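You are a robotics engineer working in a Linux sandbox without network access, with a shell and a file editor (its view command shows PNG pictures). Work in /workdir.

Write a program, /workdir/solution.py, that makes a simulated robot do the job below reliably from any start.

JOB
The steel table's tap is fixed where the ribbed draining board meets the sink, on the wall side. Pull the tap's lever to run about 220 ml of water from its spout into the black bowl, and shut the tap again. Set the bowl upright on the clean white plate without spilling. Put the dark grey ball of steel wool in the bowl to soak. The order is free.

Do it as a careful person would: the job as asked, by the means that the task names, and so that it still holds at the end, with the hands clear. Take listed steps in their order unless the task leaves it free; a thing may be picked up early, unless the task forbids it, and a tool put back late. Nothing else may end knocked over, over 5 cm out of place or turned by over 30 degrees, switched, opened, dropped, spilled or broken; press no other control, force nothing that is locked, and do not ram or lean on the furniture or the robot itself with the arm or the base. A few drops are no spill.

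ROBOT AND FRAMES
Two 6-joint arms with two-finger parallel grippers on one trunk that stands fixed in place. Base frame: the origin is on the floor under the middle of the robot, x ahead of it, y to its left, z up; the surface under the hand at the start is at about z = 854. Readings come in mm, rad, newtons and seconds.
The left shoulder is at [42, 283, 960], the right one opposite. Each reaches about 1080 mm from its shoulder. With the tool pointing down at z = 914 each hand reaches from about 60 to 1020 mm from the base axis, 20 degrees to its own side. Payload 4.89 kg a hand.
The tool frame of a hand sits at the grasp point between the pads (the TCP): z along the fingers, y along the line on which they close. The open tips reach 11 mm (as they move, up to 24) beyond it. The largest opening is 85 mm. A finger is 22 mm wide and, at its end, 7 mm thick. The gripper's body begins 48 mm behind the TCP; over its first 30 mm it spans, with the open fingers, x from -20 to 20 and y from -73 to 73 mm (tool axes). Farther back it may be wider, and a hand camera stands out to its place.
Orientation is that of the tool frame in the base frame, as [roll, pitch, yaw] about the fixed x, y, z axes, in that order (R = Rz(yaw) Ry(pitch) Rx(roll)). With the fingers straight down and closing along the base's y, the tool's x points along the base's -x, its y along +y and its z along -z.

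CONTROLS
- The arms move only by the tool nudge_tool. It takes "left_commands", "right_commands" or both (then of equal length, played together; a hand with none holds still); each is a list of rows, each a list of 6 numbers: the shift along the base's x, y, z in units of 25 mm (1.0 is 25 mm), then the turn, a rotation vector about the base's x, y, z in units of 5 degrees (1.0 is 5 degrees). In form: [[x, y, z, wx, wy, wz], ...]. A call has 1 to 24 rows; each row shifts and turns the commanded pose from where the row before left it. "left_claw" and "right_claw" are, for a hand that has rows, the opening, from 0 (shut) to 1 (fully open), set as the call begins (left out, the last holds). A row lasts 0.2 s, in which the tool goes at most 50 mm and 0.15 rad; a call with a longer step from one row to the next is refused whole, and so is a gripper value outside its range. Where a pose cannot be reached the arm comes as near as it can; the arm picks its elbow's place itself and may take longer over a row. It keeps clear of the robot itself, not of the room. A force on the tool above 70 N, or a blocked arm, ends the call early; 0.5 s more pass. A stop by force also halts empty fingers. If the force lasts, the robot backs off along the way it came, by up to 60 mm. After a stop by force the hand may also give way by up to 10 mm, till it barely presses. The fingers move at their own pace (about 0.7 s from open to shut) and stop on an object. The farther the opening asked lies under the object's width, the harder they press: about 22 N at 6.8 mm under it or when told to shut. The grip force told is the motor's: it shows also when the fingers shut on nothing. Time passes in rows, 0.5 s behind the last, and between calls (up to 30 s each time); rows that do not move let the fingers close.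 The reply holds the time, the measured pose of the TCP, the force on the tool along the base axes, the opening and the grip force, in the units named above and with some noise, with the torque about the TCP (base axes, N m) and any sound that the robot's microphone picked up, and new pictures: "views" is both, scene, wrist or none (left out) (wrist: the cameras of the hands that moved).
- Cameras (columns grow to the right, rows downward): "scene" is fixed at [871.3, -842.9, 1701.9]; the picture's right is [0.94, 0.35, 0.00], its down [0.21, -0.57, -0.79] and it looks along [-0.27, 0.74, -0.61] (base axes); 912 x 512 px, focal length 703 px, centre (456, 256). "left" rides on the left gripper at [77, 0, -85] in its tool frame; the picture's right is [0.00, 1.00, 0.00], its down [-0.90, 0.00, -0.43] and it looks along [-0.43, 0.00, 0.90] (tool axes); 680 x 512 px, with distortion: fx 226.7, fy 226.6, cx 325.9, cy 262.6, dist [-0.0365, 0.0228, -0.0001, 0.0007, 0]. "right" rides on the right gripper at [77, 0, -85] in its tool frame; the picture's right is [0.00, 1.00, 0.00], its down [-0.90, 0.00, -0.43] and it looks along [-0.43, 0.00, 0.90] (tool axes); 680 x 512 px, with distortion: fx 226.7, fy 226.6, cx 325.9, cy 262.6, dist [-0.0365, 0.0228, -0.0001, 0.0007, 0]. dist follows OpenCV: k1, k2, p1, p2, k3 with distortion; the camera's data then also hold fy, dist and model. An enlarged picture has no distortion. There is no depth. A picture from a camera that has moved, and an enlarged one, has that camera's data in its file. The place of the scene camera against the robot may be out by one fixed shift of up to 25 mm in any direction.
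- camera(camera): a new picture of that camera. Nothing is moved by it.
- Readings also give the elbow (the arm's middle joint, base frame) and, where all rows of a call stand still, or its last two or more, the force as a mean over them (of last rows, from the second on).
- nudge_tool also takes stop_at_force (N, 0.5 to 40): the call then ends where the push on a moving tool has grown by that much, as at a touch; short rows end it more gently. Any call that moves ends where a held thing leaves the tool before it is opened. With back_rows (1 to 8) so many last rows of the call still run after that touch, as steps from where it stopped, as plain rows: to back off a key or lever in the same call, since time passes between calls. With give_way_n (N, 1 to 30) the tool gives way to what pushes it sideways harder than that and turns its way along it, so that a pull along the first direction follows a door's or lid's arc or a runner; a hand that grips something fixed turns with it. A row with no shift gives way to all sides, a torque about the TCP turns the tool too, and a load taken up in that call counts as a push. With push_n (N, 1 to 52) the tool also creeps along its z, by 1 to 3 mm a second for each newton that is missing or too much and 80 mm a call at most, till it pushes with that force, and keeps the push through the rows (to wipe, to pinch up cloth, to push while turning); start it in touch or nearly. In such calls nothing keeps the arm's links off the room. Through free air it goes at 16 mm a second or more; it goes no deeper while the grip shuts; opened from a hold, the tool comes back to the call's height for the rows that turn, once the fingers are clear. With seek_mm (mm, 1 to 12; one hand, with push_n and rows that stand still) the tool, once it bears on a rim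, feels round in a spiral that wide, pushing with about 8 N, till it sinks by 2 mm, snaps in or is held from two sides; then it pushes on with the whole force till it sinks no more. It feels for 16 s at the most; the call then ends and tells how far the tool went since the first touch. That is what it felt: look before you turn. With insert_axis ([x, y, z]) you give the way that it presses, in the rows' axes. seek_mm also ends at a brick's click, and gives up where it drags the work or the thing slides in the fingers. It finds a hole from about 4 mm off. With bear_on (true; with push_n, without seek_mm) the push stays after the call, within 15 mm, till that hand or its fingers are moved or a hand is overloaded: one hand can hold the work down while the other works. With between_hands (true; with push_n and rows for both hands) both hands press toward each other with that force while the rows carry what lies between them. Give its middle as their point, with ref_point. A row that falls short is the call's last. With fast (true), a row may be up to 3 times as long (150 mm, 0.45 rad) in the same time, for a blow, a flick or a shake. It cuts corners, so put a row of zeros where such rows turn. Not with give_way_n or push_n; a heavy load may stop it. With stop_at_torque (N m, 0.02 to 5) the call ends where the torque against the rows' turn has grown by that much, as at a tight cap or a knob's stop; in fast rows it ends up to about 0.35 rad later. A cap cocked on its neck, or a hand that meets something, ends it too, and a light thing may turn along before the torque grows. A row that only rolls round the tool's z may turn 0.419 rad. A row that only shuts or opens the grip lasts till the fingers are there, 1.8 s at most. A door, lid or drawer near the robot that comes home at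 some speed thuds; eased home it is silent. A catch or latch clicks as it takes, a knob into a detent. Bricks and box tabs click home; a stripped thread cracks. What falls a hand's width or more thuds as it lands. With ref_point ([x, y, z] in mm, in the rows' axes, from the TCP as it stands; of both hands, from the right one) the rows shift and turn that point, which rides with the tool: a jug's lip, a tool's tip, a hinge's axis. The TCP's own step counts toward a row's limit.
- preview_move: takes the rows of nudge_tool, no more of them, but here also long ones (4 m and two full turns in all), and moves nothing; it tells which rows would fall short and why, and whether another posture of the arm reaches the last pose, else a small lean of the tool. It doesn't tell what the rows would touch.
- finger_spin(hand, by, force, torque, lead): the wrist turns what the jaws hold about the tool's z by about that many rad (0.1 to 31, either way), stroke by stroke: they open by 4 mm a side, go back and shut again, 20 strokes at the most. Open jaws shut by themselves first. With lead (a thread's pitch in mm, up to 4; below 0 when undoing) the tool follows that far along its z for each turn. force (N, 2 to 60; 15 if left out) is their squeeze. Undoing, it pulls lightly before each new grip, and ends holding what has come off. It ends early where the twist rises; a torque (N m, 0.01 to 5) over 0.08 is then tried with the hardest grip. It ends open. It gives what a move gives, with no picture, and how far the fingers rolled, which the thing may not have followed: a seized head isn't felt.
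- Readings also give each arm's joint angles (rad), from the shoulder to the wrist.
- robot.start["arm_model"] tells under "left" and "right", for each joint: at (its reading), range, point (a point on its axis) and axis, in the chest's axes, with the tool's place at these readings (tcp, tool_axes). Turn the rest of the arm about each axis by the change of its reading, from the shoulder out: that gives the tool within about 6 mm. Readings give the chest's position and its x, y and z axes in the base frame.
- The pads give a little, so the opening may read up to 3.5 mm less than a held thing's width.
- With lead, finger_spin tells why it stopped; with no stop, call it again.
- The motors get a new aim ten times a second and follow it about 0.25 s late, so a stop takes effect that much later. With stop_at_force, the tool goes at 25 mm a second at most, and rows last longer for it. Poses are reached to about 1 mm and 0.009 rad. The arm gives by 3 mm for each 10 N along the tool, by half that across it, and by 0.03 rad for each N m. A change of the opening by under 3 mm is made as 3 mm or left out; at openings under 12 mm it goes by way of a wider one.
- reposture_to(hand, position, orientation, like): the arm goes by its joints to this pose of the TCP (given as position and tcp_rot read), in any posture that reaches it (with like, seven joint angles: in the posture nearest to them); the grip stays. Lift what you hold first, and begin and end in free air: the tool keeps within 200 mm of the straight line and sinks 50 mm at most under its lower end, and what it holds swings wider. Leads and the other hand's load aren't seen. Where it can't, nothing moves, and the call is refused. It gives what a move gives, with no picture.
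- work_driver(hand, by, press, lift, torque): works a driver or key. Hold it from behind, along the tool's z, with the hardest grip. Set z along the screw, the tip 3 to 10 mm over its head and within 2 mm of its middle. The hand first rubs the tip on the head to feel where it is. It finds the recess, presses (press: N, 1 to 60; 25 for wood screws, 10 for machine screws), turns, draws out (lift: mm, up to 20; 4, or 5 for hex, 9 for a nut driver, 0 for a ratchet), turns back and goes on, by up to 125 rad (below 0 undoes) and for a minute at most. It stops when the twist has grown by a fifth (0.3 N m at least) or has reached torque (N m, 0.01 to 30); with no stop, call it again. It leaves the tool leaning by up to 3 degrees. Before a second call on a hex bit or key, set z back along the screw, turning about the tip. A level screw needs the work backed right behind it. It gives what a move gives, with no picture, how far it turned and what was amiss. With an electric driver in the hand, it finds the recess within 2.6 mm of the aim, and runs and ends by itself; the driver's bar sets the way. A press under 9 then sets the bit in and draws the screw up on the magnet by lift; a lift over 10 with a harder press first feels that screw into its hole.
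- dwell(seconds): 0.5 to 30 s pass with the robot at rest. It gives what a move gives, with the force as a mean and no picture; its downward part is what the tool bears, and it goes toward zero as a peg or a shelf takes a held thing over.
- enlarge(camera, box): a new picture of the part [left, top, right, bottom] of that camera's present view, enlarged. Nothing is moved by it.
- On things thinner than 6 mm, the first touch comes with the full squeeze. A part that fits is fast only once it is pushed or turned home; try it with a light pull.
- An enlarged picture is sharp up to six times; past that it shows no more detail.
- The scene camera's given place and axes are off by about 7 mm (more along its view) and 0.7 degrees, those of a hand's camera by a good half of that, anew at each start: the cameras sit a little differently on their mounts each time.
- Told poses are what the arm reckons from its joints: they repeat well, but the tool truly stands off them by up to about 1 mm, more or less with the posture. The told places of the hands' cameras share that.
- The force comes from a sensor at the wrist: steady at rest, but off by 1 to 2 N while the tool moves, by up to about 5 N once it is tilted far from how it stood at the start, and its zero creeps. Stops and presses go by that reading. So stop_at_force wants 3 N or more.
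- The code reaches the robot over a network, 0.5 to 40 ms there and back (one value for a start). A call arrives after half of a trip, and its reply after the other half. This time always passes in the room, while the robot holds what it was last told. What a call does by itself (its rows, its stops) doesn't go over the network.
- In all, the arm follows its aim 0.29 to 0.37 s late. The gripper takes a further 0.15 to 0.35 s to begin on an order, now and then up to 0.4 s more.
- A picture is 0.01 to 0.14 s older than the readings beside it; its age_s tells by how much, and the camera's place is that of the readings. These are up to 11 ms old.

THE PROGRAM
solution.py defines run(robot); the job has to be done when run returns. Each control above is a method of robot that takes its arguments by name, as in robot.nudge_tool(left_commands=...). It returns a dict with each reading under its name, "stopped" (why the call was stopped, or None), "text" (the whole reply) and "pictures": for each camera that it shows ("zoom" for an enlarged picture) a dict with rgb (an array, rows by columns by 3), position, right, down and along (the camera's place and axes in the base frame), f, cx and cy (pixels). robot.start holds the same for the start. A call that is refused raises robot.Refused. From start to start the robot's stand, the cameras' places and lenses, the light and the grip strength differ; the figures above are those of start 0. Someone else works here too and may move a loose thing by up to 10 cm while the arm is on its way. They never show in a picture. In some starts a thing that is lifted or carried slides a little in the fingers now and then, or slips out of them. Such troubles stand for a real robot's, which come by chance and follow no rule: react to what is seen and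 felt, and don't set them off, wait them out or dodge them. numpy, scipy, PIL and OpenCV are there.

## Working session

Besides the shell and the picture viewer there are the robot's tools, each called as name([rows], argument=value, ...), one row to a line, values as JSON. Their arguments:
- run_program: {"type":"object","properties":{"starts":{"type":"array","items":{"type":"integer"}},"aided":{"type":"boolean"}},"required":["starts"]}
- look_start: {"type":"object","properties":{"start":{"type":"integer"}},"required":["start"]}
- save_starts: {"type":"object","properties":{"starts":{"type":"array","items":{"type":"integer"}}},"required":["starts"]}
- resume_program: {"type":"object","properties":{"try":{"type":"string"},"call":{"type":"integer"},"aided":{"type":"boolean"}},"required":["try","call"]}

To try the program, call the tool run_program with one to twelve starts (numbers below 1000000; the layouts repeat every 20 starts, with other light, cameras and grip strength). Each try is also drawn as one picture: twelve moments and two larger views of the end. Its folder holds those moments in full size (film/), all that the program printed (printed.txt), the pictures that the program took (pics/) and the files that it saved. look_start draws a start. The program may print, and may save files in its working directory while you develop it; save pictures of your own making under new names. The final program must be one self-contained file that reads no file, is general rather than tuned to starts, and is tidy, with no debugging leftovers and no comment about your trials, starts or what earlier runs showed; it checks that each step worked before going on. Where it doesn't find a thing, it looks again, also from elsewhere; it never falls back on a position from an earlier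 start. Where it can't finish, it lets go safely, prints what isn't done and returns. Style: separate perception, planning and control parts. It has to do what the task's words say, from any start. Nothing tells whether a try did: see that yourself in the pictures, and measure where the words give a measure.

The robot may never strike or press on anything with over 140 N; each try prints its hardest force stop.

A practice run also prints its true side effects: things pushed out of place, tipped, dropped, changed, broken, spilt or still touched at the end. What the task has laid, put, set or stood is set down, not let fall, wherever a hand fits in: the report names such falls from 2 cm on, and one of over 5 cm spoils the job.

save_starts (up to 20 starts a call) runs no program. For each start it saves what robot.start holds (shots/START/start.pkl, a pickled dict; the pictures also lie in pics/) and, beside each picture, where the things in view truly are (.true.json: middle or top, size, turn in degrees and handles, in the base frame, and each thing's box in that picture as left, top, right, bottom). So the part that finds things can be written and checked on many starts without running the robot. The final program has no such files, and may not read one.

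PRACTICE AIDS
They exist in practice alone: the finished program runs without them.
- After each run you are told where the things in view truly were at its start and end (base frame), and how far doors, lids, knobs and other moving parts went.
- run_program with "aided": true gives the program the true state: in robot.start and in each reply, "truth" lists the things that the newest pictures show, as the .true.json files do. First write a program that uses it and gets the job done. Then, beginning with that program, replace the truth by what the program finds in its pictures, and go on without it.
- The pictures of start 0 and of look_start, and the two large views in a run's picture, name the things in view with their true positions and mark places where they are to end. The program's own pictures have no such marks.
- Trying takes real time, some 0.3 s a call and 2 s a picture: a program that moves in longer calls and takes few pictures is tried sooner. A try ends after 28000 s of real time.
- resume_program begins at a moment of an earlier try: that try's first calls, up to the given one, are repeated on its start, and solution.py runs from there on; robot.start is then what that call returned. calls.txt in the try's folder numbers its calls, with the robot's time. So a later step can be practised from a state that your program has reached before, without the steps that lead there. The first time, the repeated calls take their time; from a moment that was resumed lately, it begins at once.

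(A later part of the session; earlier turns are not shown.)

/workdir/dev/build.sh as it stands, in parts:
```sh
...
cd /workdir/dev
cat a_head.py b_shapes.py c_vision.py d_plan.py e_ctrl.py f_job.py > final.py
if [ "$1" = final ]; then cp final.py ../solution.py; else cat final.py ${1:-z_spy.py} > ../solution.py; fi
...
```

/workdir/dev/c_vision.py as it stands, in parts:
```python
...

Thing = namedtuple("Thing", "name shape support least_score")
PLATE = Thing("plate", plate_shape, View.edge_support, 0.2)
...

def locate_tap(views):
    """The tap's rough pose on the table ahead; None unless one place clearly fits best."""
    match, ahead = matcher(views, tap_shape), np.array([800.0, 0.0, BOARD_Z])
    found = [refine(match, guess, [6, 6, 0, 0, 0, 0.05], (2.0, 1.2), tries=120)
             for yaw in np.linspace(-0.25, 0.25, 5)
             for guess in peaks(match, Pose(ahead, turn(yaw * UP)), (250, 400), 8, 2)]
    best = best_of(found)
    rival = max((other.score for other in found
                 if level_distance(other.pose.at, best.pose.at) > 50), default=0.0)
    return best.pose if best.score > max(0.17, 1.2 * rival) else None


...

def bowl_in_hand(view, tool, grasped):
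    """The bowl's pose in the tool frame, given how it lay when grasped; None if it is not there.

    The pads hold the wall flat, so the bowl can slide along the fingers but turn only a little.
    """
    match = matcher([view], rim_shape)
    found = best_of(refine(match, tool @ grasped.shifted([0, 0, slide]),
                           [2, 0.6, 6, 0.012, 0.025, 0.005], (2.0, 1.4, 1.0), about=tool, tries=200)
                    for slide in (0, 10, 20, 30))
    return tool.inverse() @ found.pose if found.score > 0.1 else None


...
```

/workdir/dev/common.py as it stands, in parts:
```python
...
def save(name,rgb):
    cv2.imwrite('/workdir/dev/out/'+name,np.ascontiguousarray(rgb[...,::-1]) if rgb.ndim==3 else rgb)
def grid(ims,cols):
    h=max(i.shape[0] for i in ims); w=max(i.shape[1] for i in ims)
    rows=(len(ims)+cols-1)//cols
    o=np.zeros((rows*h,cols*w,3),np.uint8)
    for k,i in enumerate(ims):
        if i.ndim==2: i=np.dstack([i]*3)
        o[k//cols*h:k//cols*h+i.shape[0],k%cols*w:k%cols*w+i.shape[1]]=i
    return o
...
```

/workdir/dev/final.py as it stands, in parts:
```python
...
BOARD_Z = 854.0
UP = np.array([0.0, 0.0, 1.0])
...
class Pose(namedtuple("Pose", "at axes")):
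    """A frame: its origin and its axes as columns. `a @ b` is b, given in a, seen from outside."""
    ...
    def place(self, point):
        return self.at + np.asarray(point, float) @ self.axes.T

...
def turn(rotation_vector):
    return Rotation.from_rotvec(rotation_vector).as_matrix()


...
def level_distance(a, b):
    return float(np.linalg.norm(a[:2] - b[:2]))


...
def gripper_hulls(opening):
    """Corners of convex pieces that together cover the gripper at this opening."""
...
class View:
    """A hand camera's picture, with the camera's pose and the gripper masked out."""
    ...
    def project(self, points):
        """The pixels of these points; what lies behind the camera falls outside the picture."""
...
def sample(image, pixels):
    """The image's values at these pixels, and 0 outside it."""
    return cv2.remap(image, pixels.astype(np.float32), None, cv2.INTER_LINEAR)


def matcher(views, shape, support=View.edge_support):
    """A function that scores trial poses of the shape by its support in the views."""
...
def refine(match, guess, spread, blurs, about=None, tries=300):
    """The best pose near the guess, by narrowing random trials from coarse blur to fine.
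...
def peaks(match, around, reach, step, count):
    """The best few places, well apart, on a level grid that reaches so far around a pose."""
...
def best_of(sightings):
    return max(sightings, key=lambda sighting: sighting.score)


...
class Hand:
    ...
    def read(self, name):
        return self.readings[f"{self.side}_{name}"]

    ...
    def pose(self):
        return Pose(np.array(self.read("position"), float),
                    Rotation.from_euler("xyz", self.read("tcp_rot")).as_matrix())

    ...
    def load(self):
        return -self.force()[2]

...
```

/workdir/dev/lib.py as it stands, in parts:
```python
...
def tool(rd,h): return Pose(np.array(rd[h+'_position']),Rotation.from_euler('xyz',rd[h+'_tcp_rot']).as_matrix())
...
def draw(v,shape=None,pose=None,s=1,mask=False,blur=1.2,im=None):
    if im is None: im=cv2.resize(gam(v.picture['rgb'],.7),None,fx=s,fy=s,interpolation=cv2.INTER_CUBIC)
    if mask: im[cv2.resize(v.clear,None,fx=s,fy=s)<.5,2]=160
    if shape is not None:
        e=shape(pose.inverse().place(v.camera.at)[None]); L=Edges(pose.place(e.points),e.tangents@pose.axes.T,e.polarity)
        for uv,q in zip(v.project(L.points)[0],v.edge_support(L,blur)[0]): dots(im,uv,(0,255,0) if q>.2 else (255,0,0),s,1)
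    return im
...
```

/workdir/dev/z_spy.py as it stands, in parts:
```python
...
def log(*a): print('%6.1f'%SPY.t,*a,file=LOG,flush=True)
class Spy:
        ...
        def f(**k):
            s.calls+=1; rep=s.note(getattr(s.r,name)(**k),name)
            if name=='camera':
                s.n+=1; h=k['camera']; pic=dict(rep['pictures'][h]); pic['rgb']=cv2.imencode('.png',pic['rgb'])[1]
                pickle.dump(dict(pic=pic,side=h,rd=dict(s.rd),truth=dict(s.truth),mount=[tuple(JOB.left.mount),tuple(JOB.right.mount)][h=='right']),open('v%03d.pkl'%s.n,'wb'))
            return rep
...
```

```bash
cd /workdir/dev && cat >> lib.py <<'E'
import glob,os
exec(open('/workdir/dev/d_plan.py').read())
def V(run,n):
    d=pickle.load(open(f'/workdir/runs/{run}/v{n:03d}.pkl','rb')); h=d['side']; t=tool(d['rd'],h)
    pic=d['pic']; pic['rgb']=cv2.imdecode(pic['rgb'],1)
    v=View(pic,t@Pose(*d['mount']),[t.place(x) for x in gripper_hulls(d['rd'][h+'_opening'])]); v.truth=d['truth']; v.tool=t; v.rd=d['rd']; v.side=h; return v
def true_tap(v):
    return Pose(np.array(v.truth['spray spout']['pivot'])-[802,134,940]+[759.7,139.1,854],np.eye(3))
def RUNS(pat='01[01]_*'): return sorted(os.path.basename(p) for p in glob.glob('/workdir/runs/'+pat))
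E
for r in /workdir/runs/01[01]_*; do echo $r; grep -E " tap |mount" $r/log.txt; done
```

```text
/workdir/runs/010_start8
   2.0 mount [ 78.1  -2.1 -90.6] 0.56/0.00
   4.3 mount [ 76.8   1.7 -83.9] 0.62/0.00
  10.8 v004 tap (array([749.7, 138.7, 854. ]), 3.6) 0.29/0.11 last 0.11 err [-10.   -0.4   0. ]
  25.4 v006 tap (array([756.8, 139.3, 853.1]), 1.5) 0.36/0.00 last 0.36 err [-2.9  0.2 -0.9]
  74.4 v025 tap (array([757.2, 139.1, 853. ]), 0.8) 0.36/0.00 last 0.36 err [-2.5 -0.  -1. ]
/workdir/runs/011_start1
   2.0 mount [ 77.4   4.6 -83.8] 0.56/0.00
   4.2 mount [ 75.5   0.1 -82.9] 0.61/0.00
  10.6 v004 tap (array([907.5,  -9.9, 854. ]), 0.8) 0.23/0.14 last 0.10 err [-2.2  1.   0. ]
  25.1 v006 tap (array([906.2, -11.3, 852.9]), -0.4) 0.38/0.00 last 0.38 err [-3.5 -0.4 -1.1]
  69.1 v023 tap (array([906.8, -11.1, 852.9]), -0.2) 0.35/0.00 last 0.35 err [-2.9 -0.2 -1.1]
/workdir/runs/011_start10
   1.9 mount [ 75.6  -1.4 -81.2] 0.54/0.00
   4.0 mount [ 83.5  -4.3 -91.4] 0.57/0.00
  10.6 v004 tap (array([747.3, -61.6, 854. ]), 12.9) 0.23/0.13 last 0.12 err [-12.4  -0.7   0. ]
  23.5 v006 tap (array([756.3, -61.4, 852.2]), 13.7) 0.26/0.00 last 0.26 err [-3.4 -0.5 -1.8]
  84.2 v025 tap (array([756.9, -61. , 851.8]), 15.0) 0.25/0.00 last 0.25 err [-2.8 -0.1 -2.2]
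/workdir/runs/011_start11
   1.9 mount [ 73.9  -0.7 -83. ] 0.58/0.00
   4.2 mount [ 82.2   2.4 -92.7] 0.57/0.00
  10.7 v004 tap (array([805.8, -61.7, 854. ]), 0.3) 0.22/0.12 last 0.11 err [-3.9 -0.8  0. ]
  24.1 v006 tap (array([807.6, -62.1, 851.8]), -0.5) 0.36/0.00 last 0.36 err [-2.1 -1.2 -2.2]
  65.0 v021 tap (array([807.5, -61.9, 851.8]), -0.2) 0.32/0.00 last 0.32 err [-2.2 -1.  -2.2]
/workdir/runs/011_start12
   2.0 mount [ 76.4   2.1 -79.1] 0.57/0.00
   4.2 mount [ 83.2  -0.2 -89.1] 0.55/0.00
  10.8 v004 tap (array([805.2, -12.3, 854. ]), -0.2) 0.23/0.14 last 0.14 err [-4.5 -1.4  0. ]
  24.7 v006 tap (array([808.4, -12.7, 853.4]), -0.8) 0.32/0.00 last 0.32 err [-1.3 -1.8 -0.6]
  66.9 v021 tap (array([808.9, -12.5, 853.4]), -0.4) 0.29/0.00 last 0.29 err [-0.8 -1.6 -0.6]
/workdir/runs/011_start4
   1.9 mount [ 73.9  -0.9 -87.4] 0.58/0.00
   4.1 mount [ 74.8  -0.2 -82.7] 0.62/0.00
  10.4 v004 tap (array([806.4, -12.3, 854. ]), 0.4) 0.24/0.11 last 0.16 err [-3.3 -1.4  0. ]
  23.9 v006 tap (array([808.6, -12.2, 854.4]), -0.7) 0.36/0.00 last 0.36 err [-1.1 -1.3  0.4]
  64.3 v021 tap (array([809. , -12.2, 854.4]), -0.2) 0.32/0.00 last 0.32 err [-0.7 -1.3  0.4]
/workdir/runs/011_start5
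   1.9 mount [ 75.3   1.3 -90. ] 0.40/0.00
   4.1 mount [ 82.2  -1.6 -80.4] 0.58/0.00
  10.4 v004 tap (array([857.3,  37. , 854. ]), 0.3) 0.26/0.15 last 0.15 err [-2.4 -2.1  0. ]
  24.4 v006 tap (array([857.8,  37.5, 853.1]), -0.6) 0.36/0.00 last 0.36 err [-1.9 -1.6 -0.9]
  65.5 v021 tap (array([858. ,  37.6, 853. ]), -0.0) 0.34/0.00 last 0.34 err [-1.7 -1.5 -1. ]
/workdir/runs/011_start7
   1.9 mount [ 78.2   2.7 -87. ] 0.54/0.00
   4.0 mount [ 76.9   2.1 -85.3] 0.59/0.00
  10.3 v004 tap (array([853.4, -10.1, 854. ]), 1.3) 0.23/0.15 last 0.15 err [-6.3  0.8  0. ]
  23.9 v006 tap (array([857.7, -12.3, 852.6]), 0.0) 0.34/0.00 last 0.34 err [-2.  -1.4 -1.4]
  67.4 v023 tap (array([857.7, -12.2, 852.8]), 0.4) 0.32/0.00 last 0.32 err [-2.  -1.3 -1.2]
/workdir/runs/011_start9
   1.9 mount [ 74.4   2.2 -89.8] 0.45/0.00
   4.2 mount [ 76.4   2.3 -86.6] 0.49/0.00
  10.5 v004 tap (array([889.1,  -6.2, 854. ]), 8.8) 0.20/0.16 last 0.20 err [-20.6   4.7   0. ]
  24.6 v006 tap (array([908.1, -12.9, 851.2]), 7.8) 0.30/0.00 last 0.30 err [-1.6 -2.  -2.8]
  64.1 v021 tap (array([908.4, -13. , 851.3]), 6.3) 0.29/0.00 last 0.29 err [-1.3 -2.1 -2.7]
```

```bash
cd /workdir/dev && cat > w1.py <<'E'
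from lib import *
ims=[]
for run in ('011_start10','011_start9'):
    for n in (3,4,5,6):
        v=V(run,n); ims.append(draw(v,tap_shape,true_tap(V(run,6))))
save('w1.png',grid(ims,2))
E
python3 w1.py
```

```text
(no output)
```

View /workdir/dev/out/w1.png

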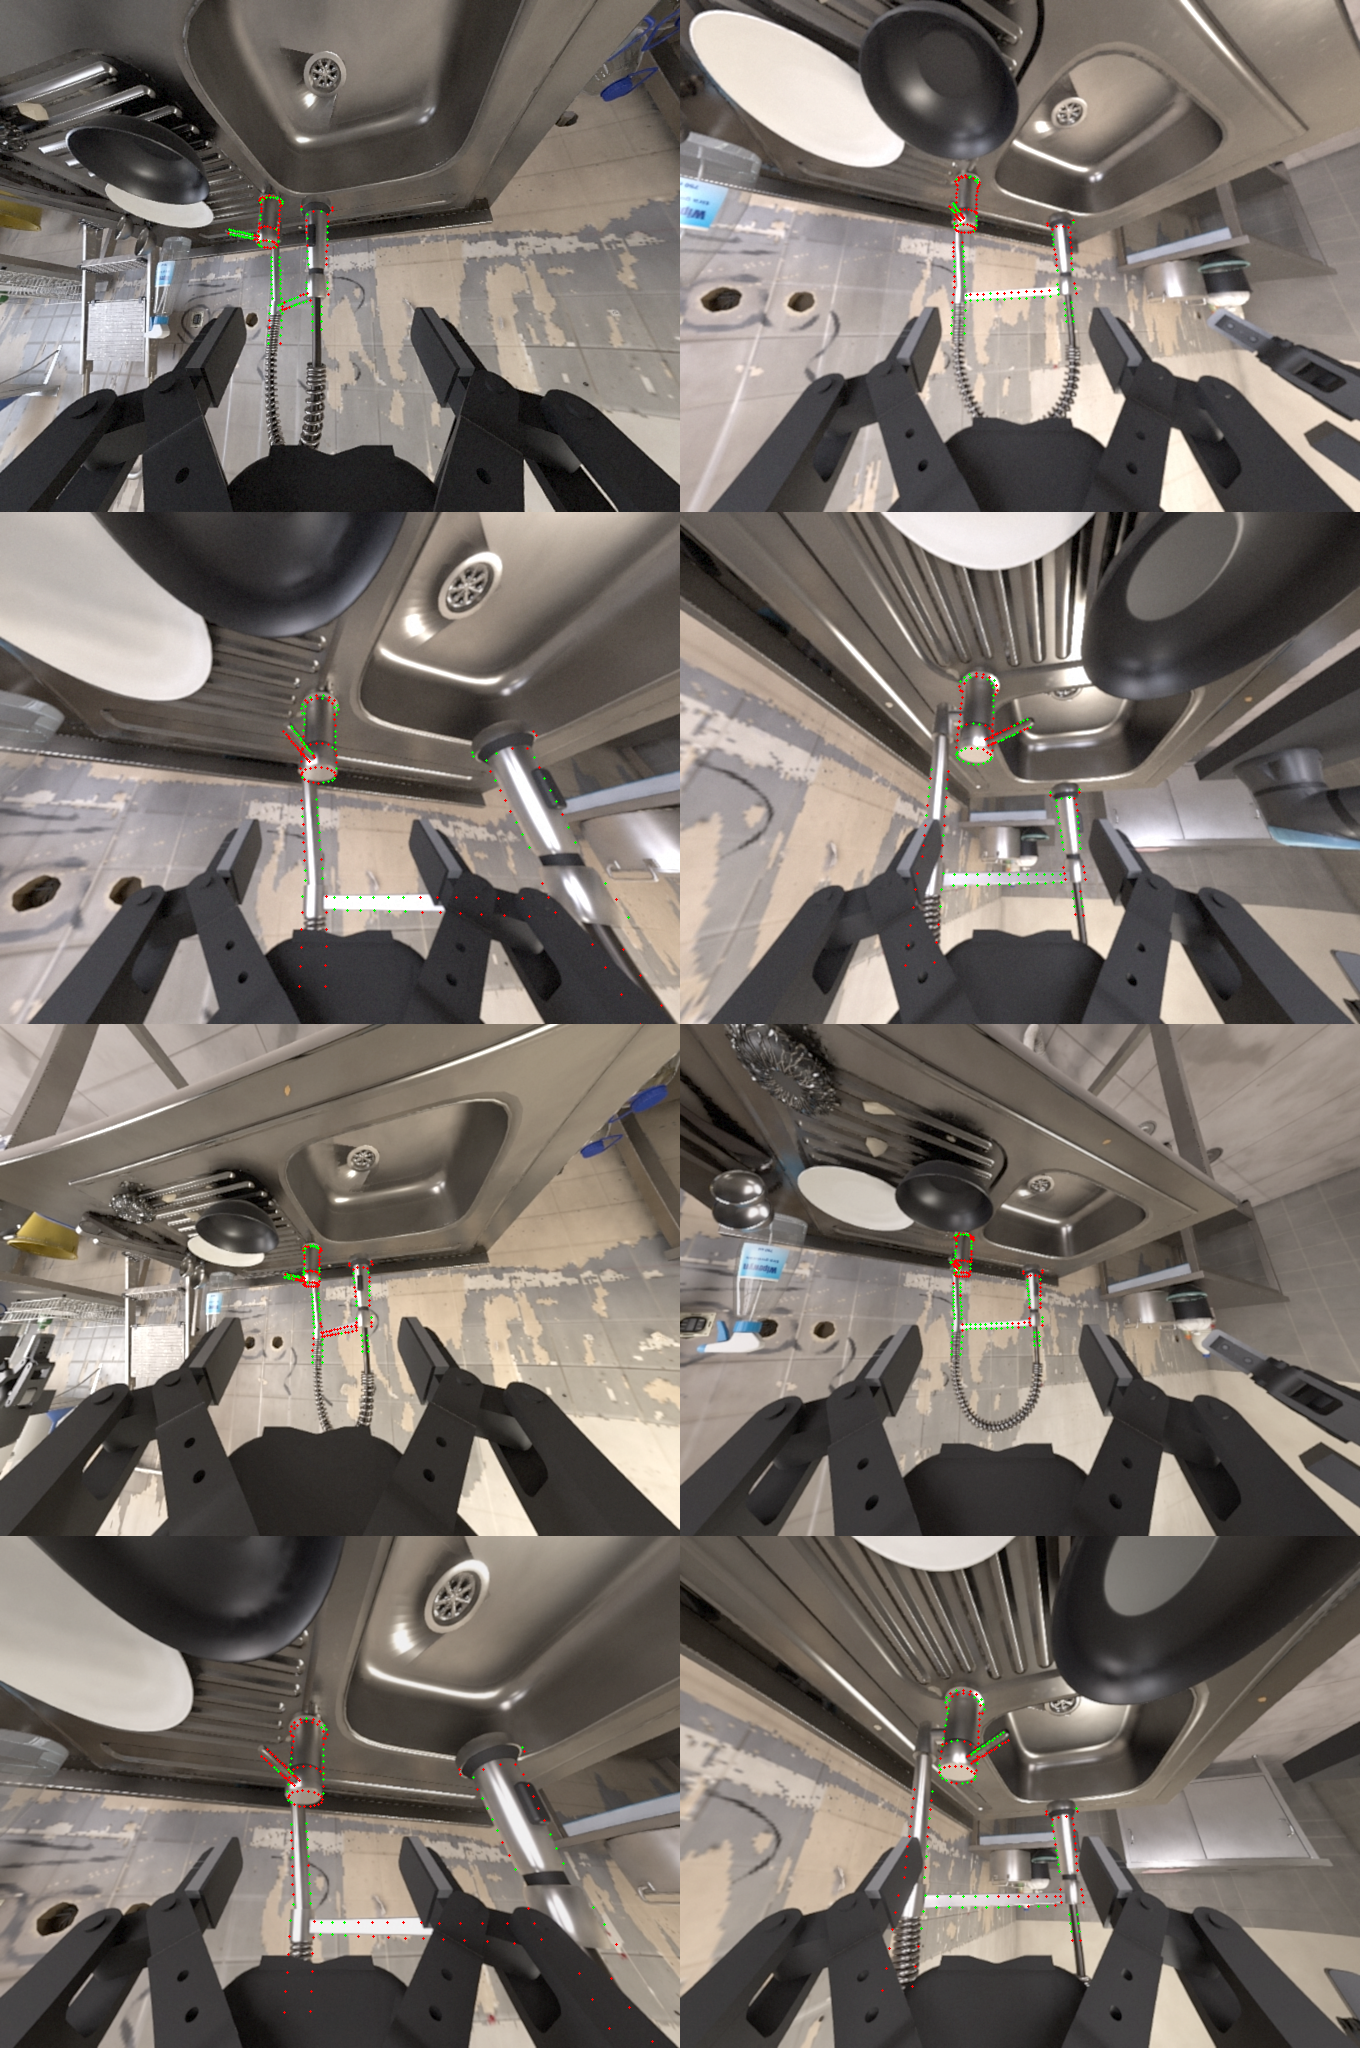

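```bash
cd /workdir/dev && cat > w2.py <<'E'
from lib import *
yaws=np.arange(-15,16,3)
print(yaws)
for run in RUNS():
    vs=[V(run,n) for n in (3,4,5,6)]; T=true_tap(vs[3])
    for name,views in (('far',vs[:2]),('near',vs[2:]),('all',vs)):
        m=matcher(views,tap_shape); out=[]
        for y in yaws:
            g=Pose(T.at,turn(np.radians(y)*UP))
            s=best_of(refine(m,p,[3,3,1,0,0,0],(2.0,1.2),tries=80) for p in peaks(m,g,24,4,1))
            out.append(s.score)
        print(run,name.ljust(4),np.array(out))
E
time python3 w2.py
```

```text
[-15 -12  -9  -6  -3   0   3   6   9  12  15]
010_start8 far  [0.19 0.15 0.15 0.19 0.19 0.25 0.29 0.25 0.2  0.18 0.2 ]
010_start8 near [0.19 0.21 0.22 0.22 0.2  0.29 0.25 0.27 0.25 0.25 0.23]
010_start8 all  [0.16 0.17 0.18 0.18 0.2  0.26 0.24 0.23 0.22 0.22 0.18]
011_start1 far  [0.11 0.16 0.16 0.18 0.18 0.17 0.17 0.17 0.15 0.15 0.15]
011_start1 near [0.22 0.23 0.24 0.24 0.27 0.3  0.28 0.29 0.27 0.24 0.25]
011_start1 all  [0.16 0.18 0.18 0.19 0.21 0.26 0.25 0.25 0.21 0.18 0.19]
011_start10 far  [0.14 0.13 0.16 0.15 0.17 0.24 0.19 0.19 0.19 0.22 0.21]
011_start10 near [0.2  0.22 0.22 0.24 0.26 0.26 0.26 0.25 0.23 0.19 0.21]
011_start10 all  [0.16 0.17 0.17 0.19 0.19 0.24 0.23 0.22 0.21 0.19 0.2 ]
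011_start11 far  [0.14 0.12 0.12 0.18 0.2  0.25 0.18 0.2  0.17 0.18 0.22]
011_start11 near [0.21 0.22 0.22 0.22 0.24 0.28 0.25 0.26 0.25 0.24 0.24]
011_start11 all  [0.12 0.17 0.18 0.17 0.18 0.26 0.22 0.22 0.21 0.21 0.2 ]
011_start12 far  [0.15 0.15 0.14 0.18 0.21 0.24 0.22 0.21 0.18 0.18 0.15]
011_start12 near [0.2  0.21 0.21 0.2  0.24 0.26 0.25 0.26 0.24 0.22 0.22]
011_start12 all  [0.17 0.16 0.16 0.18 0.21 0.25 0.23 0.21 0.2  0.19 0.19]
011_start4 far  [0.15 0.15 0.17 0.18 0.2  0.24 0.21 0.19 0.18 0.16 0.16]
011_start4 near [0.21 0.21 0.22 0.22 0.25 0.29 0.27 0.28 0.25 0.24 0.24]
011_start4 all  [0.16 0.16 0.17 0.19 0.2  0.26 0.23 0.22 0.2  0.2  0.2 ]
011_start5 far  [0.15 0.16 0.15 0.19 0.21 0.25 0.25 0.23 0.18 0.15 0.15]
011_start5 near [0.2  0.21 0.22 0.2  0.24 0.28 0.27 0.28 0.25 0.23 0.23]
011_start5 all  [0.16 0.17 0.17 0.19 0.21 0.27 0.25 0.24 0.21 0.2  0.2 ]
011_start7 far  [0.1  0.14 0.14 0.15 0.16 0.21 0.18 0.2  0.2  0.18 0.16]
011_start7 near [0.21 0.22 0.22 0.22 0.24 0.3  0.25 0.27 0.25 0.24 0.24]
011_start7 all  [0.15 0.16 0.16 0.17 0.18 0.26 0.23 0.23 0.18 0.18 0.17]
011_start9 far  [0.14 0.12 0.13 0.18 0.21 0.18 0.19 0.2  0.19 0.17 0.14]
011_start9 near [0.2  0.21 0.22 0.23 0.25 0.3  0.25 0.26 0.24 0.22 0.22]
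011_start9 all  [0.15 0.16 0.17 0.19 0.22 0.25 0.22 0.21 0.19 0.16 0.16]
real	0m47.147s
user	0m46.809s
sys	0m0.142s
```

```bash
cd /workdir/dev && cat > w3.py <<'E'
from lib import *
AHEAD=np.array([800.0, 0.0, BOARD_Z])
def prof(views):
    steps = np.arange(-500, 500, 2.0)
    ground = AHEAD + np.stack(np.meshgrid(steps, steps, [0.0]), axis=-1)[:, :, 0]
    maps = [sample(np.dstack([np.log(view.grey+20), view.clear]), view.project(ground)) for view in views]
    def straightness(deg):
        spin = cv2.getRotationMatrix2D((250, 250), deg, 1); tot=0
        for m in maps:
            light, clear = np.moveaxis(cv2.warpAffine(m, spin, (500, 500)),2,0)
            d = (np.diff(light, axis=1)*(np.minimum(clear[:,1:],clear[:,:-1])>0.99)).clip(-.1,.1)
            tot+=(d.sum(axis=0)**2).mean()
        return tot
    degs=np.arange(-20,20.1,0.25)
    return degs,np.array([straightness(d) for d in degs]),maps
ims=[]
for run in RUNS():
    vs=[V(run,n) for n in (3,4,5,6,7)]
    o=[]
    for views in ([vs[0]],[vs[1]],vs[:2],vs[2:4],vs[4:],vs):
        t=time.time(); d,s,m=prof(views); b=d[np.argmax(s)]; o.append('%5.2f (%.1f)'%(b,s.max()/s[abs(d-b)>3].max()))
    print(run,*o,time.time()-t)
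save('w3.png',grid([np.uint8(np.clip(np.exp(x[...,0])-20,0,255)*x[...,1]) for x in m],3))
E
time python3 w3.py
```

```text
010_start8 -0.25 (1.7)  0.75 (2.7)  0.50 (2.1)  0.25 (3.7) -0.25 (2.3)  0.25 (2.6) 2.319429636001587
011_start1  0.25 (1.7) -0.25 (2.4)  0.25 (2.1) -0.25 (4.2) -0.25 (3.8) -0.25 (2.8) 2.247343063354492
011_start10  0.25 (2.2)  0.25 (2.0)  0.25 (2.1) -0.25 (2.5) -0.25 (2.1) -0.25 (2.1) 2.3065130710601807
011_start11 -0.50 (1.5)  0.25 (2.2)  0.25 (2.1)  0.25 (3.0)  0.00 (3.7)  0.00 (2.7) 2.3522419929504395
011_start12 -1.50 (2.0) -0.25 (1.6) -0.25 (1.8)  0.00 (2.4)  0.25 (2.7)  0.00 (2.2) 2.823631525039673
011_start4  0.00 (1.6) -0.25 (2.1) -0.25 (1.8) -0.50 (3.3) -0.25 (3.3) -0.25 (2.5) 2.7229621410369873
011_start5  0.75 (1.7) -0.25 (2.2) -0.25 (1.6) -0.50 (3.6) -0.25 (3.5) -0.25 (2.5) 2.256046772003174
011_start7  0.25 (1.5)  0.50 (1.6)  0.50 (1.6)  0.25 (2.6)  0.25 (3.0)  0.25 (2.1) 2.3147659301757812
011_start9  0.50 (1.8)  0.25 (1.8)  0.25 (1.7)  0.75 (3.0)  0.50 (2.7)  0.50 (2.3) 2.453667163848877
real	0m52.210s
user	1m11.747s
sys	0m5.466s
```

```bash
cd /workdir/runs; for r in 01[01]_*; do echo == $r; grep -E "EVENT|STOPPED|WATER|INSPECT" $r/log.txt | cut -c1-210; grep " held " $r/log.txt | sed -E 's/.*depth ([-0-9.]+).*/\1/' | tr '\n' ' '; echo; done
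```

```text
== 010_start8
 105.2 WATER 220 flow 16.72221649543577
 182.8 INSPECT ['putting the steel wool in the bowl'] calls 156
 212.4 INSPECT [] calls 176
29.7 33.0 30.8 34.4 33.1 34.6 30.6 34.6 35.3 32.6 32.2 36.1 34.3 33.1 29.9 34.8 29.5 29.7 33.5 33.4 27.2 33.9 37.1 30.1 33.6 30.6 30.9 24.0 27.8 30.0 29.1 
== 011_start1
  60.8 EVENT plastic bowl [672. 140. 913.] -> [736. 139. 906.] rel [ -1.  -63.   49.1] -> [ -0.9 -62.5  55.2] tilt 1 open 2.7
  62.9 EVENT plastic bowl [736. 139. 906.] -> [798. 138. 905.] rel [ -0.9 -62.5  55.2] -> [ -0.6 -62.6  61.6] tilt 2 open 2.7
  98.1 WATER 220 flow 18.53396348809202
 117.5 EVENT plastic bowl [670.  61. 925.] -> [670. -18. 925.] rel [ -0.6 -62.   61.8] -> [  0.4 -62.5  68.2] tilt 2 open 2.7
 167.0 INSPECT ['putting the steel wool in the bowl'] calls 138
 196.1 INSPECT [] calls 158
36.5 36.7 36.6 34.4 33.7 32.4 34.6 28.8 18.9 26.2 21.3 24.7 20.7 23.5 23.2 16.6 14.7 15.1 13.8 23.6 16.2 17.0 17.6 
== 011_start10
  65.7 EVENT plastic bowl [ 560. -150.  887.] -> [ 558. -154.  887.] rel [ -1.8 -62.8  48.7] -> [  2.6 -62.   48.7] tilt 1 open 3.2
  89.0 STOPPED nudge_tool stopped in row 9 (right hand): the force on the tool changed by as much as was asked; the commanded pose now lies on the row's line, as far along as the tool got
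  95.9 EVENT plastic bowl [613.  59. 911.] -> [573.  86. 756.] rel [  2.7 -62.1  49.2] -> [-16.6  35.4 267.1] tilt 0 open 34.0
37.9 38.0 33.5 35.2 34.0 35.2 34.8 33.8 29.9 
== 011_start11
  96.7 WATER 223 flow 15.398939499615498
 160.4 INSPECT ['putting the steel wool in the bowl'] calls 136
 167.0 EVENT steel scourer [ 520. -340.  871.] -> [ 517. -370.  871.] rel [ -1.3   1.1 153.3] -> [  7.1 -28.9  53.7] tilt 0 open 85.0
 196.2 INSPECT [] calls 161
34.8 36.5 34.2 34.1 39.4 36.7 33.5 34.2 32.2 31.0 38.8 39.7 38.8 38.6 37.5 38.8 34.6 33.0 37.8 39.8 
== 011_start12
  96.5 WATER 220 flow 18.348623853211013
 164.3 INSPECT ['putting the steel wool in the bowl'] calls 134
 176.8 EVENT steel scourer [ 520. -290.  871.] -> [ 520. -291.  875.] rel [1.8 0.9 0.7] -> [ 2.1 -0.2  4.7] tilt 0 open 49.2
 193.9 INSPECT ['putting the steel wool in the bowl'] calls 154
33.8 36.6 33.7 33.7 36.7 33.0 36.5 36.8 32.8 29.5 32.4 32.0 37.1 37.1 34.3 33.5 33.6 34.3 38.3 36.8 37.4 
== 011_start4
  46.5 EVENT plastic bowl [612. -98. 887.] -> [ 613. -101.  925.] rel [ -2.8 -63.   48.9] -> [ -1.4 -63.2  54.2] tilt 2 open 2.8
  93.1 WATER 220 flow 18.533963488091782
 105.5 EVENT plastic bowl [635. 141. 917.] -> [578. 136. 907.] rel [ -1.4 -62.6  54.6] -> [ -1.2 -62.9  61.5] tilt 2 open 2.8
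 161.6 INSPECT ['putting the steel wool in the bowl'] calls 138
 167.8 EVENT steel scourer [ 520. -290.  871.] -> [ 509. -318.  871.] rel [  1.6   0.3 152.8] -> [ 17.7 -24.4  53. ] tilt 0 open 85.1
 184.5 EVENT steel scourer [ 508. -317.  967.] -> [ 567. -308.  871.] rel [3.5 0.5 6.4] -> [ 37.3 -10.  102.7] tilt 0 open 45.9
 184.5 STOPPED nudge_tool stopped in row 8 (right hand): the held thing left the tool; the commanded pose is now the measured one
 195.9 INSPECT ['putting the steel wool in the bowl'] calls 162
 207.8 EVENT steel scourer [ 567. -308.  871.] -> [ 568. -309.  875.] rel [2.6 1.9 0.3] -> [2.2 0.8 4.8] tilt 0 open 49.3
 224.1 INSPECT [] calls 182
32.6 28.2 27.9 27.1 28.6 25.6 29.3 24.2 25.9 25.0 31.8 20.3 27.2 25.3 27.1 23.1 20.4 24.8 22.1 17.6 19.7 18.3  184.5 STOPPED nudge_tool stopped in row 8 (right hand): the held thing left the tool; the commanded pose is now the measured one 
== 011_start5
  95.6 WATER 220 flow 16.68056713928272
 165.0 INSPECT ['putting the steel wool in the bowl'] calls 142
 171.7 EVENT steel scourer [ 570. -240.  871.] -> [ 559. -269.  871.] rel [  1.    0.  153.5] -> [ 18.1 -25.9  52.8] tilt 0 open 84.7
 201.2 INSPECT [] calls 167
31.8 33.8 30.1 34.2 34.1 30.2 33.8 29.5 33.2 38.1 35.6 35.5 35.2 34.6 35.8 36.2 32.5 31.3 28.5 33.6 31.8 33.3 
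== 011_start7
  50.6 EVENT plastic bowl [623. -98. 928.] -> [623. -22. 926.] rel [ -2.5 -63.3  49.3] -> [ -1.2 -63.1  53.5] tilt 2 open 2.8
  97.8 WATER 220 flow 16.018639871850876
 162.8 INSPECT ['putting the steel wool in the bowl'] calls 142
 185.9 EVENT steel scourer [ 784. -241.  897.] -> [ 784. -242.  901.] rel [-0.   0.   6.6] -> [ 0.2 -0.9  2.6] tilt 0 open 76.0
 191.7 INSPECT [] calls 162
37.0 34.4 31.4 27.7 24.7 26.5 34.1 26.5 28.1 22.6 25.9 31.1 26.5 27.2 28.2 23.0 23.6 23.5 25.1 23.5 24.0 24.3 22.6 
== 011_start9
  98.7 WATER 220 flow 16.83142498162768
 166.1 INSPECT ['putting the steel wool in the bowl'] calls 143
 178.1 EVENT steel scourer [ 620. -290.  871.] -> [ 620. -292.  874.] rel [-1.   1.8  0.6] -> [-0.3  0.1  5.9] tilt 0 open 48.8
 194.5 INSPECT [] calls 163
32.6 33.6 33.9 32.5 34.1 32.9 32.8 32.9 34.3 38.0 37.7 36.1 37.6 36.6 36.4 36.8 32.3 33.2 33.0 33.1 33.2 
```

```bash
cd /workdir/runs; cut -c1-170 011_start1/log.txt | grep -v "water seen" | head -120
```

```text
   2.0 left grip (85.0,) -> 85.3 0.0 F [0.1, -0.1, -0.2] [ 457.6  125.8 1188.3]
   2.0 mount [ 77.4   4.6 -83.8] 0.56/0.00
   4.2 right grip (85.0,) -> 85.3 0.1 F [0.2, -0.1, 0.0] [ 460.4 -319.2 1231.5]
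   4.2 mount [ 75.5   0.1 -82.9] 0.61/0.00
  10.6 v004 tap (array([907.5,  -9.9, 854. ]), 0.8) 0.23/0.14 last 0.10 err [-2.2  1.   0. ]
  25.1 v006 tap (array([906.2, -11.3, 852.9]), -0.4) 0.38/0.00 last 0.38 err [-3.5 -0.4 -1.1]
  29.9 v007 locate bowl [709.9 -98.2 854. ] 0.38/0.24 err [-0.1  1.8 -0.5]
  31.4 v008 locate plate [ 839.6 -239.8  854. ] 0.94/0.12 err [-0.4  0.2  0. ]
  38.9 v009 locate bowl [ 711.8 -100.   854. ] 0.46/0.39 err [ 1.8  0.  -0.5]
  41.1 v010 locate bowl [ 712.6 -100.4  854. ] 0.40/0.15 err [ 2.6 -0.4 -0.5]
  43.3 v011 locate bowl [ 712.  -101.4  854. ] 0.28/0.11 err [ 2.  -1.4 -0.5]
  46.2 left grip (0,) -> 3.1 39.2 F [-0.4, 0.1, 1.0] [645.7 -61.4 908.1]
  46.2 v012 held [713.6 -98.7 855.5] depth 36.5 tilt 1.0 0.33/0.00 open 3.1 err [ 1.4 -0.2  1. ] tilt 1
  48.0 v013 held [713.2 -98.2 895.9] depth 36.7 tilt 0.1 0.34/0.00 open 3.1 err [ 1.1 -0.2  1.4] tilt 0
  49.8 v014 held [671.9 -96.8 894.4] depth 36.6 tilt 0.4 0.33/0.00 open 3.1 err [1.1 0.  0.9] tilt 1
  52.3 v015 held [674.9 -18.4 893.7] depth 34.4 tilt 0.5 0.32/0.00 open 3.1 err [ 2.6 -1.5  0.2] tilt 0
  54.7 v016 held [672.6  59.3 894.1] depth 33.7 tilt 1.9 0.29/0.00 open 2.7 err [1.9 0.3 0.6] tilt 2
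  57.1 v017 held [674.3 139.3 894.2] depth 32.4 tilt 0.2 0.29/0.00 open 2.7 err [ 2.1 -0.7 -0.3] tilt 0
  58.5 v018 held [672.9 140.  880.8] depth 34.6 tilt 0.7 0.29/0.00 open 2.7 err [ 1.1 -0.3  0.3] tilt 1
  60.8 EVENT plastic bowl [672. 140. 913.] -> [736. 139. 906.] rel [ -1.  -63.   49.1] -> [ -0.9 -62.5  55.2] tilt 1 open 2.7
  60.8 v019 held [738.8 138.6 875.1] depth 28.8 tilt 0.7 0.23/0.00 open 2.7 err [ 2.6 -0.8  1.6] tilt 1
  62.9 EVENT plastic bowl [736. 139. 906.] -> [798. 138. 905.] rel [ -0.9 -62.5  55.2] -> [ -0.6 -62.6  61.6] tilt 2 open 2.7
  62.9 v020 held [801.9 135.3 871.4] depth 18.9 tilt 1.2 0.23/0.00 open 2.7 err [ 4.1 -2.  -1.1] tilt 2
  64.3 v021 held [795.4 143.  885. ] depth 26.2 tilt 2.6 0.19/0.00 open 2.7 err [1.2 1.5 4.5] tilt 1
  65.7 v022 held [799.7 135.7 877.1] depth 21.3 tilt 2.1 0.18/0.00 open 2.7 err [ 3.1 -0.2  0.6] tilt 3
  69.1 v023 tap (array([906.8, -11.1, 852.9]), -0.2) 0.35/0.00 last 0.35 err [-2.9 -0.2 -1.1]
  76.3 right force [0.35, -1.1, 1.29] z 965.3
  78.8 right grip (0,) -> 8.5 43.4 F [1.7, -3.5, 1.2] [845.6 -52.2 965. ]
  79.8 right force [1.93, -3.93, 1.11] z 965.0
  80.9 lever 7.0 [0.3, -4.4, -0.5] [0.05, 0.15, 0.06] [6.2]
  82.0 left force [-0.55, -0.68, -0.23] z 943.3
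  83.0 left force [-0.55, -0.66, -0.44] z 943.3
  84.1 left force [-0.42, -0.18, -0.72] z 943.1
  85.2 left force [-0.47, -0.1, -0.88] z 943.0
  86.3 left force [-0.49, -0.05, -1.08] z 942.9
  87.3 left force [-0.45, -0.07, -1.26] z 942.9
  88.4 left force [-0.46, -0.08, -1.43] z 942.8
  89.5 left force [-0.47, -0.05, -1.63] z 942.8
  90.5 left force [-0.49, -0.11, -1.82] z 942.7
  91.6 left force [-0.49, -0.12, -2.02] z 942.6
  93.0 lever -1.8 [1.5, -3.8, 4.7] [0.0, -0.03, -0.1] [-0.0]
  94.0 left force [-0.49, -0.06, -2.34] z 942.6
  95.1 left force [-0.49, -0.05, -2.32] z 942.6
  96.1 left force [-0.49, -0.08, -2.34] z 942.6
  97.1 left force [-0.47, -0.05, -2.32] z 942.6
  98.1 left force [-0.44, -0.06, -2.34] z 942.6
  98.1 v034 held [797.6 137.3 877.1] depth 24.7 tilt 2.1 0.18/0.00 open 2.7 err [1.6 1.  2.6] tilt 3
  98.1 WATER 220 flow 18.53396348809202
 101.4 right grip (34,) -> 33.7 0.1 F [0.2, -1.0, 1.0] [845.1 -52.5 964.4]
 108.6 v036 held [738.9 136.5 878.5] depth 20.7 tilt 1.0 0.19/0.00 open 2.7 err [ 3.4 -1.2 -0. ] tilt 2
 110.8 v037 held [673.9 142.1 882. ] depth 23.5 tilt 2.3 0.24/0.00 open 2.7 err [3.3 1.  2.5] tilt 1
 112.3 v038 held [672.3 140.4 894.9] depth 23.2 tilt 1.3 0.24/0.00 open 2.7 err [ 2.8 -0.   2.4] tilt 4
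 114.7 v039 held [676.3  57.  890.2] depth 16.6 tilt 1.7 0.27/0.00 open 2.7 err [ 6.2 -3.1 -2.3] tilt 2
 117.5 EVENT plastic bowl [670.  61. 925.] -> [670. -18. 925.] rel [ -0.6 -62.   61.8] -> [  0.4 -62.5  68.2] tilt 2 open 2.7
 117.5 v040 held [672.8 -19.3 892.5] depth 14.7 tilt 1.1 0.26/0.00 open 2.7 err [ 3.4 -1.2 -0. ] tilt 2
 119.9 v041 held [671.6 -97.4 894.5] depth 15.1 tilt 0.4 0.30/0.00 open 2.7 err [ 2.8 -1.3 -1. ] tilt 1
 119.9 v042 locate plate [ 838.7 -238.9  854. ] 0.87/0.00 err [-1.3  1.1  0. ]
 122.4 v043 held [ 728.5 -145.7  893.9] depth 13.8 tilt 0.3 0.32/0.00 open 2.7 err [ 4.3 -1.8 -0.6] tilt 1
 124.6 v044 held [ 779.7 -185.5  901.9] depth 23.6 tilt 2.8 0.22/0.00 open 2.7 err [-0.3  1.9  5.3] tilt 1
 127.0 v045 held [ 841.9 -242.4  890.7] depth 16.2 tilt 2.0 0.25/0.00 open 2.7 err [3.4 0.6 1.2] tilt 3
 129.3 v046 held [ 838.7 -238.8  895.2] depth 17.0 tilt 0.2 0.23/0.00 open 2.7 err [2.7 1.  1.7] tilt 2
 129.3 v048 locate plate [ 839.7 -240.7  854. ] 0.37/0.07 err [-0.3 -0.7  0. ]
 131.4 v049 held [ 837.7 -240.9  876.1] depth 17.6 tilt 2.6 0.31/0.00 open 2.7 err [1.9 1.  1.6] tilt 2
 132.7 left force [-0.22, -0.08, -1.97] z 948.5
 134.6 left force [-0.42, -0.07, -2.23] z 946.3
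 136.5 left force [-0.4, -0.17, -2.02] z 944.4
 138.4 left force [-0.26, 0.11, -2.07] z 942.1
 140.3 left force [-0.14, -0.02, -1.98] z 940.2
 142.2 left force [-0.78, 0.12, -2.18] z 938.3
 144.0 left force [-0.76, 0.01, -1.99] z 936.1
 146.1 left force [-1.38, 0.06, -0.71] z 934.5
 147.9 left force [-1.12, 0.35, 0.54] z 933.7
 149.8 left force [-1.85, 0.18, 3.24] z 932.9
 154.1 left grip (34,) -> 34.0 0.1 F [-0.4, -0.3, 1.0] [ 764.7 -199.9  932.7]
 165.6 v050 locate plate [ 838.6 -240.   854. ] 0.32/0.14 err [-1.4 -0.   0. ]
 167.0 v051 locate bowl [ 835.5 -240.1  860.5] 0.60/0.18 err [-1.5  1.9  0. ]
 167.0 v052 locate steel wool None 0.13/0.09 
 167.0 INSPECT ['putting the steel wool in the bowl'] calls 138
 168.7 v053 locate steel wool [ 621.4 -286.7  854. ] 0.78/0.30 err [1.4 3.3 0.5]
 171.2 v054 locate steel wool [ 619.1 -288.5  854. ] 0.82/0.33 err [-0.9  1.5  0.5]
 173.4 v055 locate steel wool [ 620.6 -288.   854. ] 0.78/0.00 err [0.6 2.  0.5]
 176.0 v056 locate steel wool [ 615.5 -288.2  854. ] 0.64/0.00 err [-4.5  1.8  0.5]
 179.1 right grip (46.0,) -> 49.0 7.9 F [-0.1, -0.6, -0.3] [ 621.  -288.9  878.9]
 181.3 wool carried [ 620.8 -288.8  973.1] 49.0 8.8
 185.4 wool carried [ 835.2 -240.3  972.2] 49.0 8.3
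 185.4 v057 locate bowl [ 835.8 -242.1  860.5] 0.30/0.00 err [-1.2 -0.1  0. ]
 187.7 wool carried [ 835.7 -241.7  903.1] 49.0 8.7
 190.2 right grip (76,) -> 76.8 0.0 F [-0.2, -0.3, 0.3] [ 835.7 -241.7  903.1]
 194.7 v058 locate plate [ 837.8 -239.6  854. ] 0.31/0.14 err [-2.2  0.4  0. ]
 196.1 v059 locate bowl [ 835.1 -239.9  860.5] 0.56/0.19 err [-1.9  2.1  0. ]
 196.1 v060 locate steel wool [ 834.3 -241.8  883.8] 0.69/0.00 err [-0.7  1.2  1.3]
 196.1 INSPECT [] calls 158
```

```bash
cd /workdir/dev && python3 - <<'E'
import re
s=open('c_vision.py').read()
a=s.index('def locate_tap'); b=s.index('def bowl_in_hand')
new='''def table_axes(views):
    """The table's axes, from the level direction in which its ribs and edges line up best."""
    steps = np.arange(-200, 200) * 2.5
    ground = AHEAD + np.stack(np.meshgrid(steps, steps, [0.0]), axis=-1)[:, :, 0]
    plans = [sample(np.dstack([np.log(view.grey + 20), view.clear]), view.project(ground))
             for view in views]

    def alignment(plan, degrees):
        turned = cv2.warpAffine(plan, cv2.getRotationMatrix2D((200, 200), degrees, 1), (400, 400))
        light, clear = turned[..., 0], turned[..., 1] > 0.99
        across = np.diff(light).clip(-0.1, 0.1) * (clear[:, 1:] & clear[:, :-1])
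        return across.sum(axis=0).var()

    best = max(np.arange(-20, 20.5, 0.5), key=lambda angle: sum(alignment(p, angle) for p in plans))
    return turn(np.radians(best) * UP)


def locate_tap(views):
    """The tap's rough pose on the table ahead; None unless one place clearly fits best."""
    match = matcher(views, tap_shape)
    found = [refine(match, guess, [5, 5, 0, 0, 0, 0.005], (2.0, 1.2), tries=120)
             for guess in peaks(match, Pose(AHEAD, table_axes(views)), (250, 400), 5, 8)]
    best = best_of(found)
    rival = max((other.score for other in found
                 if level_distance(other.pose.at, best.pose.at) > 50), default=0.0)
    return best.pose if best.score > max(0.16, 1.15 * rival) else None


def refine_tap(views, rough):
    """The tap's exact pose from near views; None unless its mixer shows there."""
    whole = matcher(views, tap_shape)
    tap = best_of(refine(whole, guess, [3, 3, 2, 0, 0, 0.005], (2.0, 1.2))
                  for guess in peaks(whole, rough, 24, 2, 3)).pose
    mixer = refine(matcher(views, mixer_shape), tap, [2, 2, 2, 0, 0, 0.003], (1.2, 1.0))
    return mixer.pose if mixer.score > 0.22 else None


'''
s=s[:a]+new+s[b:]
s=s.replace('''Thing = namedtuple("Thing", "name shape support least_score")''','''AHEAD = np.array([800.0, 0.0, BOARD_Z])  # the middle of the region in which the tap is sought

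Thing = namedtuple("Thing", "name shape support least_score")''')
open('c_vision.py','w').write(s)
E
cat > w4.py <<'E'
from lib import *
import lib
L=[]
_r=lib.refine
def rf(*a,**k):
    r=_r(*a,**k); L.append(r); return r
lib.refine=rf
for run in RUNS():
    vs=[V(run,n) for n in (3,4,5,6)]; T=true_tap(vs[3]); L.clear(); t=time.time()
    r=locate_tap(vs[:2]); b=best_of(L); riv=max([o.score for o in L if level_distance(o.pose.at,b.pose.at)>50]+[0]); t1=time.time()-t
    L.clear(); f=refine_tap(vs[2:],b.pose)
    print(run,r is not None,b.pose.at-T.at,'%.1f %.2f/%.2f'%(np.degrees(b.pose.axes[1,0]),b.score,riv),'| fine',f.at-T.at,'%.1f'%np.degrees(f.axes[1,0]),np.array([x.score for x in L]),'%.1f %.1f'%(t1,time.time()-t-t1))
# sign check: turn the world by 8 degrees about the search middle
R=Pose(AHEAD,turn(np.radians(8)*UP))@Pose(-AHEAD,np.eye(3))
for v in vs: v.camera=R@v.camera
print(np.degrees(table_axes(vs[:2])[1,0]))
E
python3 w4.py
```

```text
010_start8 True [-7.2  -2.08  0.  ] 0.9 0.27/0.08 | fine [-2.64 -0.06 -0.99] 0.4 [0.29 0.28 0.29 0.37] 2.6 0.9
011_start1 True [-3.03  1.06  0.  ] 0.3 0.23/0.09 | fine [-3.47 -0.23 -1.12] -0.0 [0.3  0.3  0.3  0.38] 2.6 0.8
011_start10 True [-3.7  -0.49  0.  ] 0.1 0.22/0.09 | fine [-2.92  0.36 -2.51] -0.5 [0.28 0.28 0.28 0.33] 2.5 0.9
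011_start11 True [-3.76 -0.92  0.  ] 0.4 0.22/0.09 | fine [-2.1  -1.05 -2.21] -0.0 [0.28 0.28 0.27 0.36] 2.6 0.9
011_start12 True [-4.77 -1.26  0.  ] -0.4 0.23/0.00 | fine [-1.34 -1.65 -0.64] -0.6 [0.27 0.27 0.27 0.31] 2.5 0.9
011_start4 True [-2.65 -1.54  0.  ] 0.1 0.24/0.09 | fine [-0.95 -1.2   0.41] -0.4 [0.3  0.3  0.3  0.36] 2.5 0.9
011_start5 True [-2.21 -2.2   0.  ] 0.1 0.26/0.11 | fine [-1.99 -1.52 -0.91] -0.4 [0.29 0.27 0.28 0.36] 2.6 0.9
011_start7 True [-3.51  0.47  0.  ] 0.7 0.23/0.09 | fine [-2.05 -1.36 -1.42] 0.2 [0.3  0.3  0.3  0.34] 2.5 0.9
011_start9 True [-16.24   4.42   0.  ] 0.8 0.19/0.09 | fine [-1.5  -1.98 -2.66] 0.0 [0.3  0.3  0.3  0.33] 2.4 0.8
8.468855430040707
```

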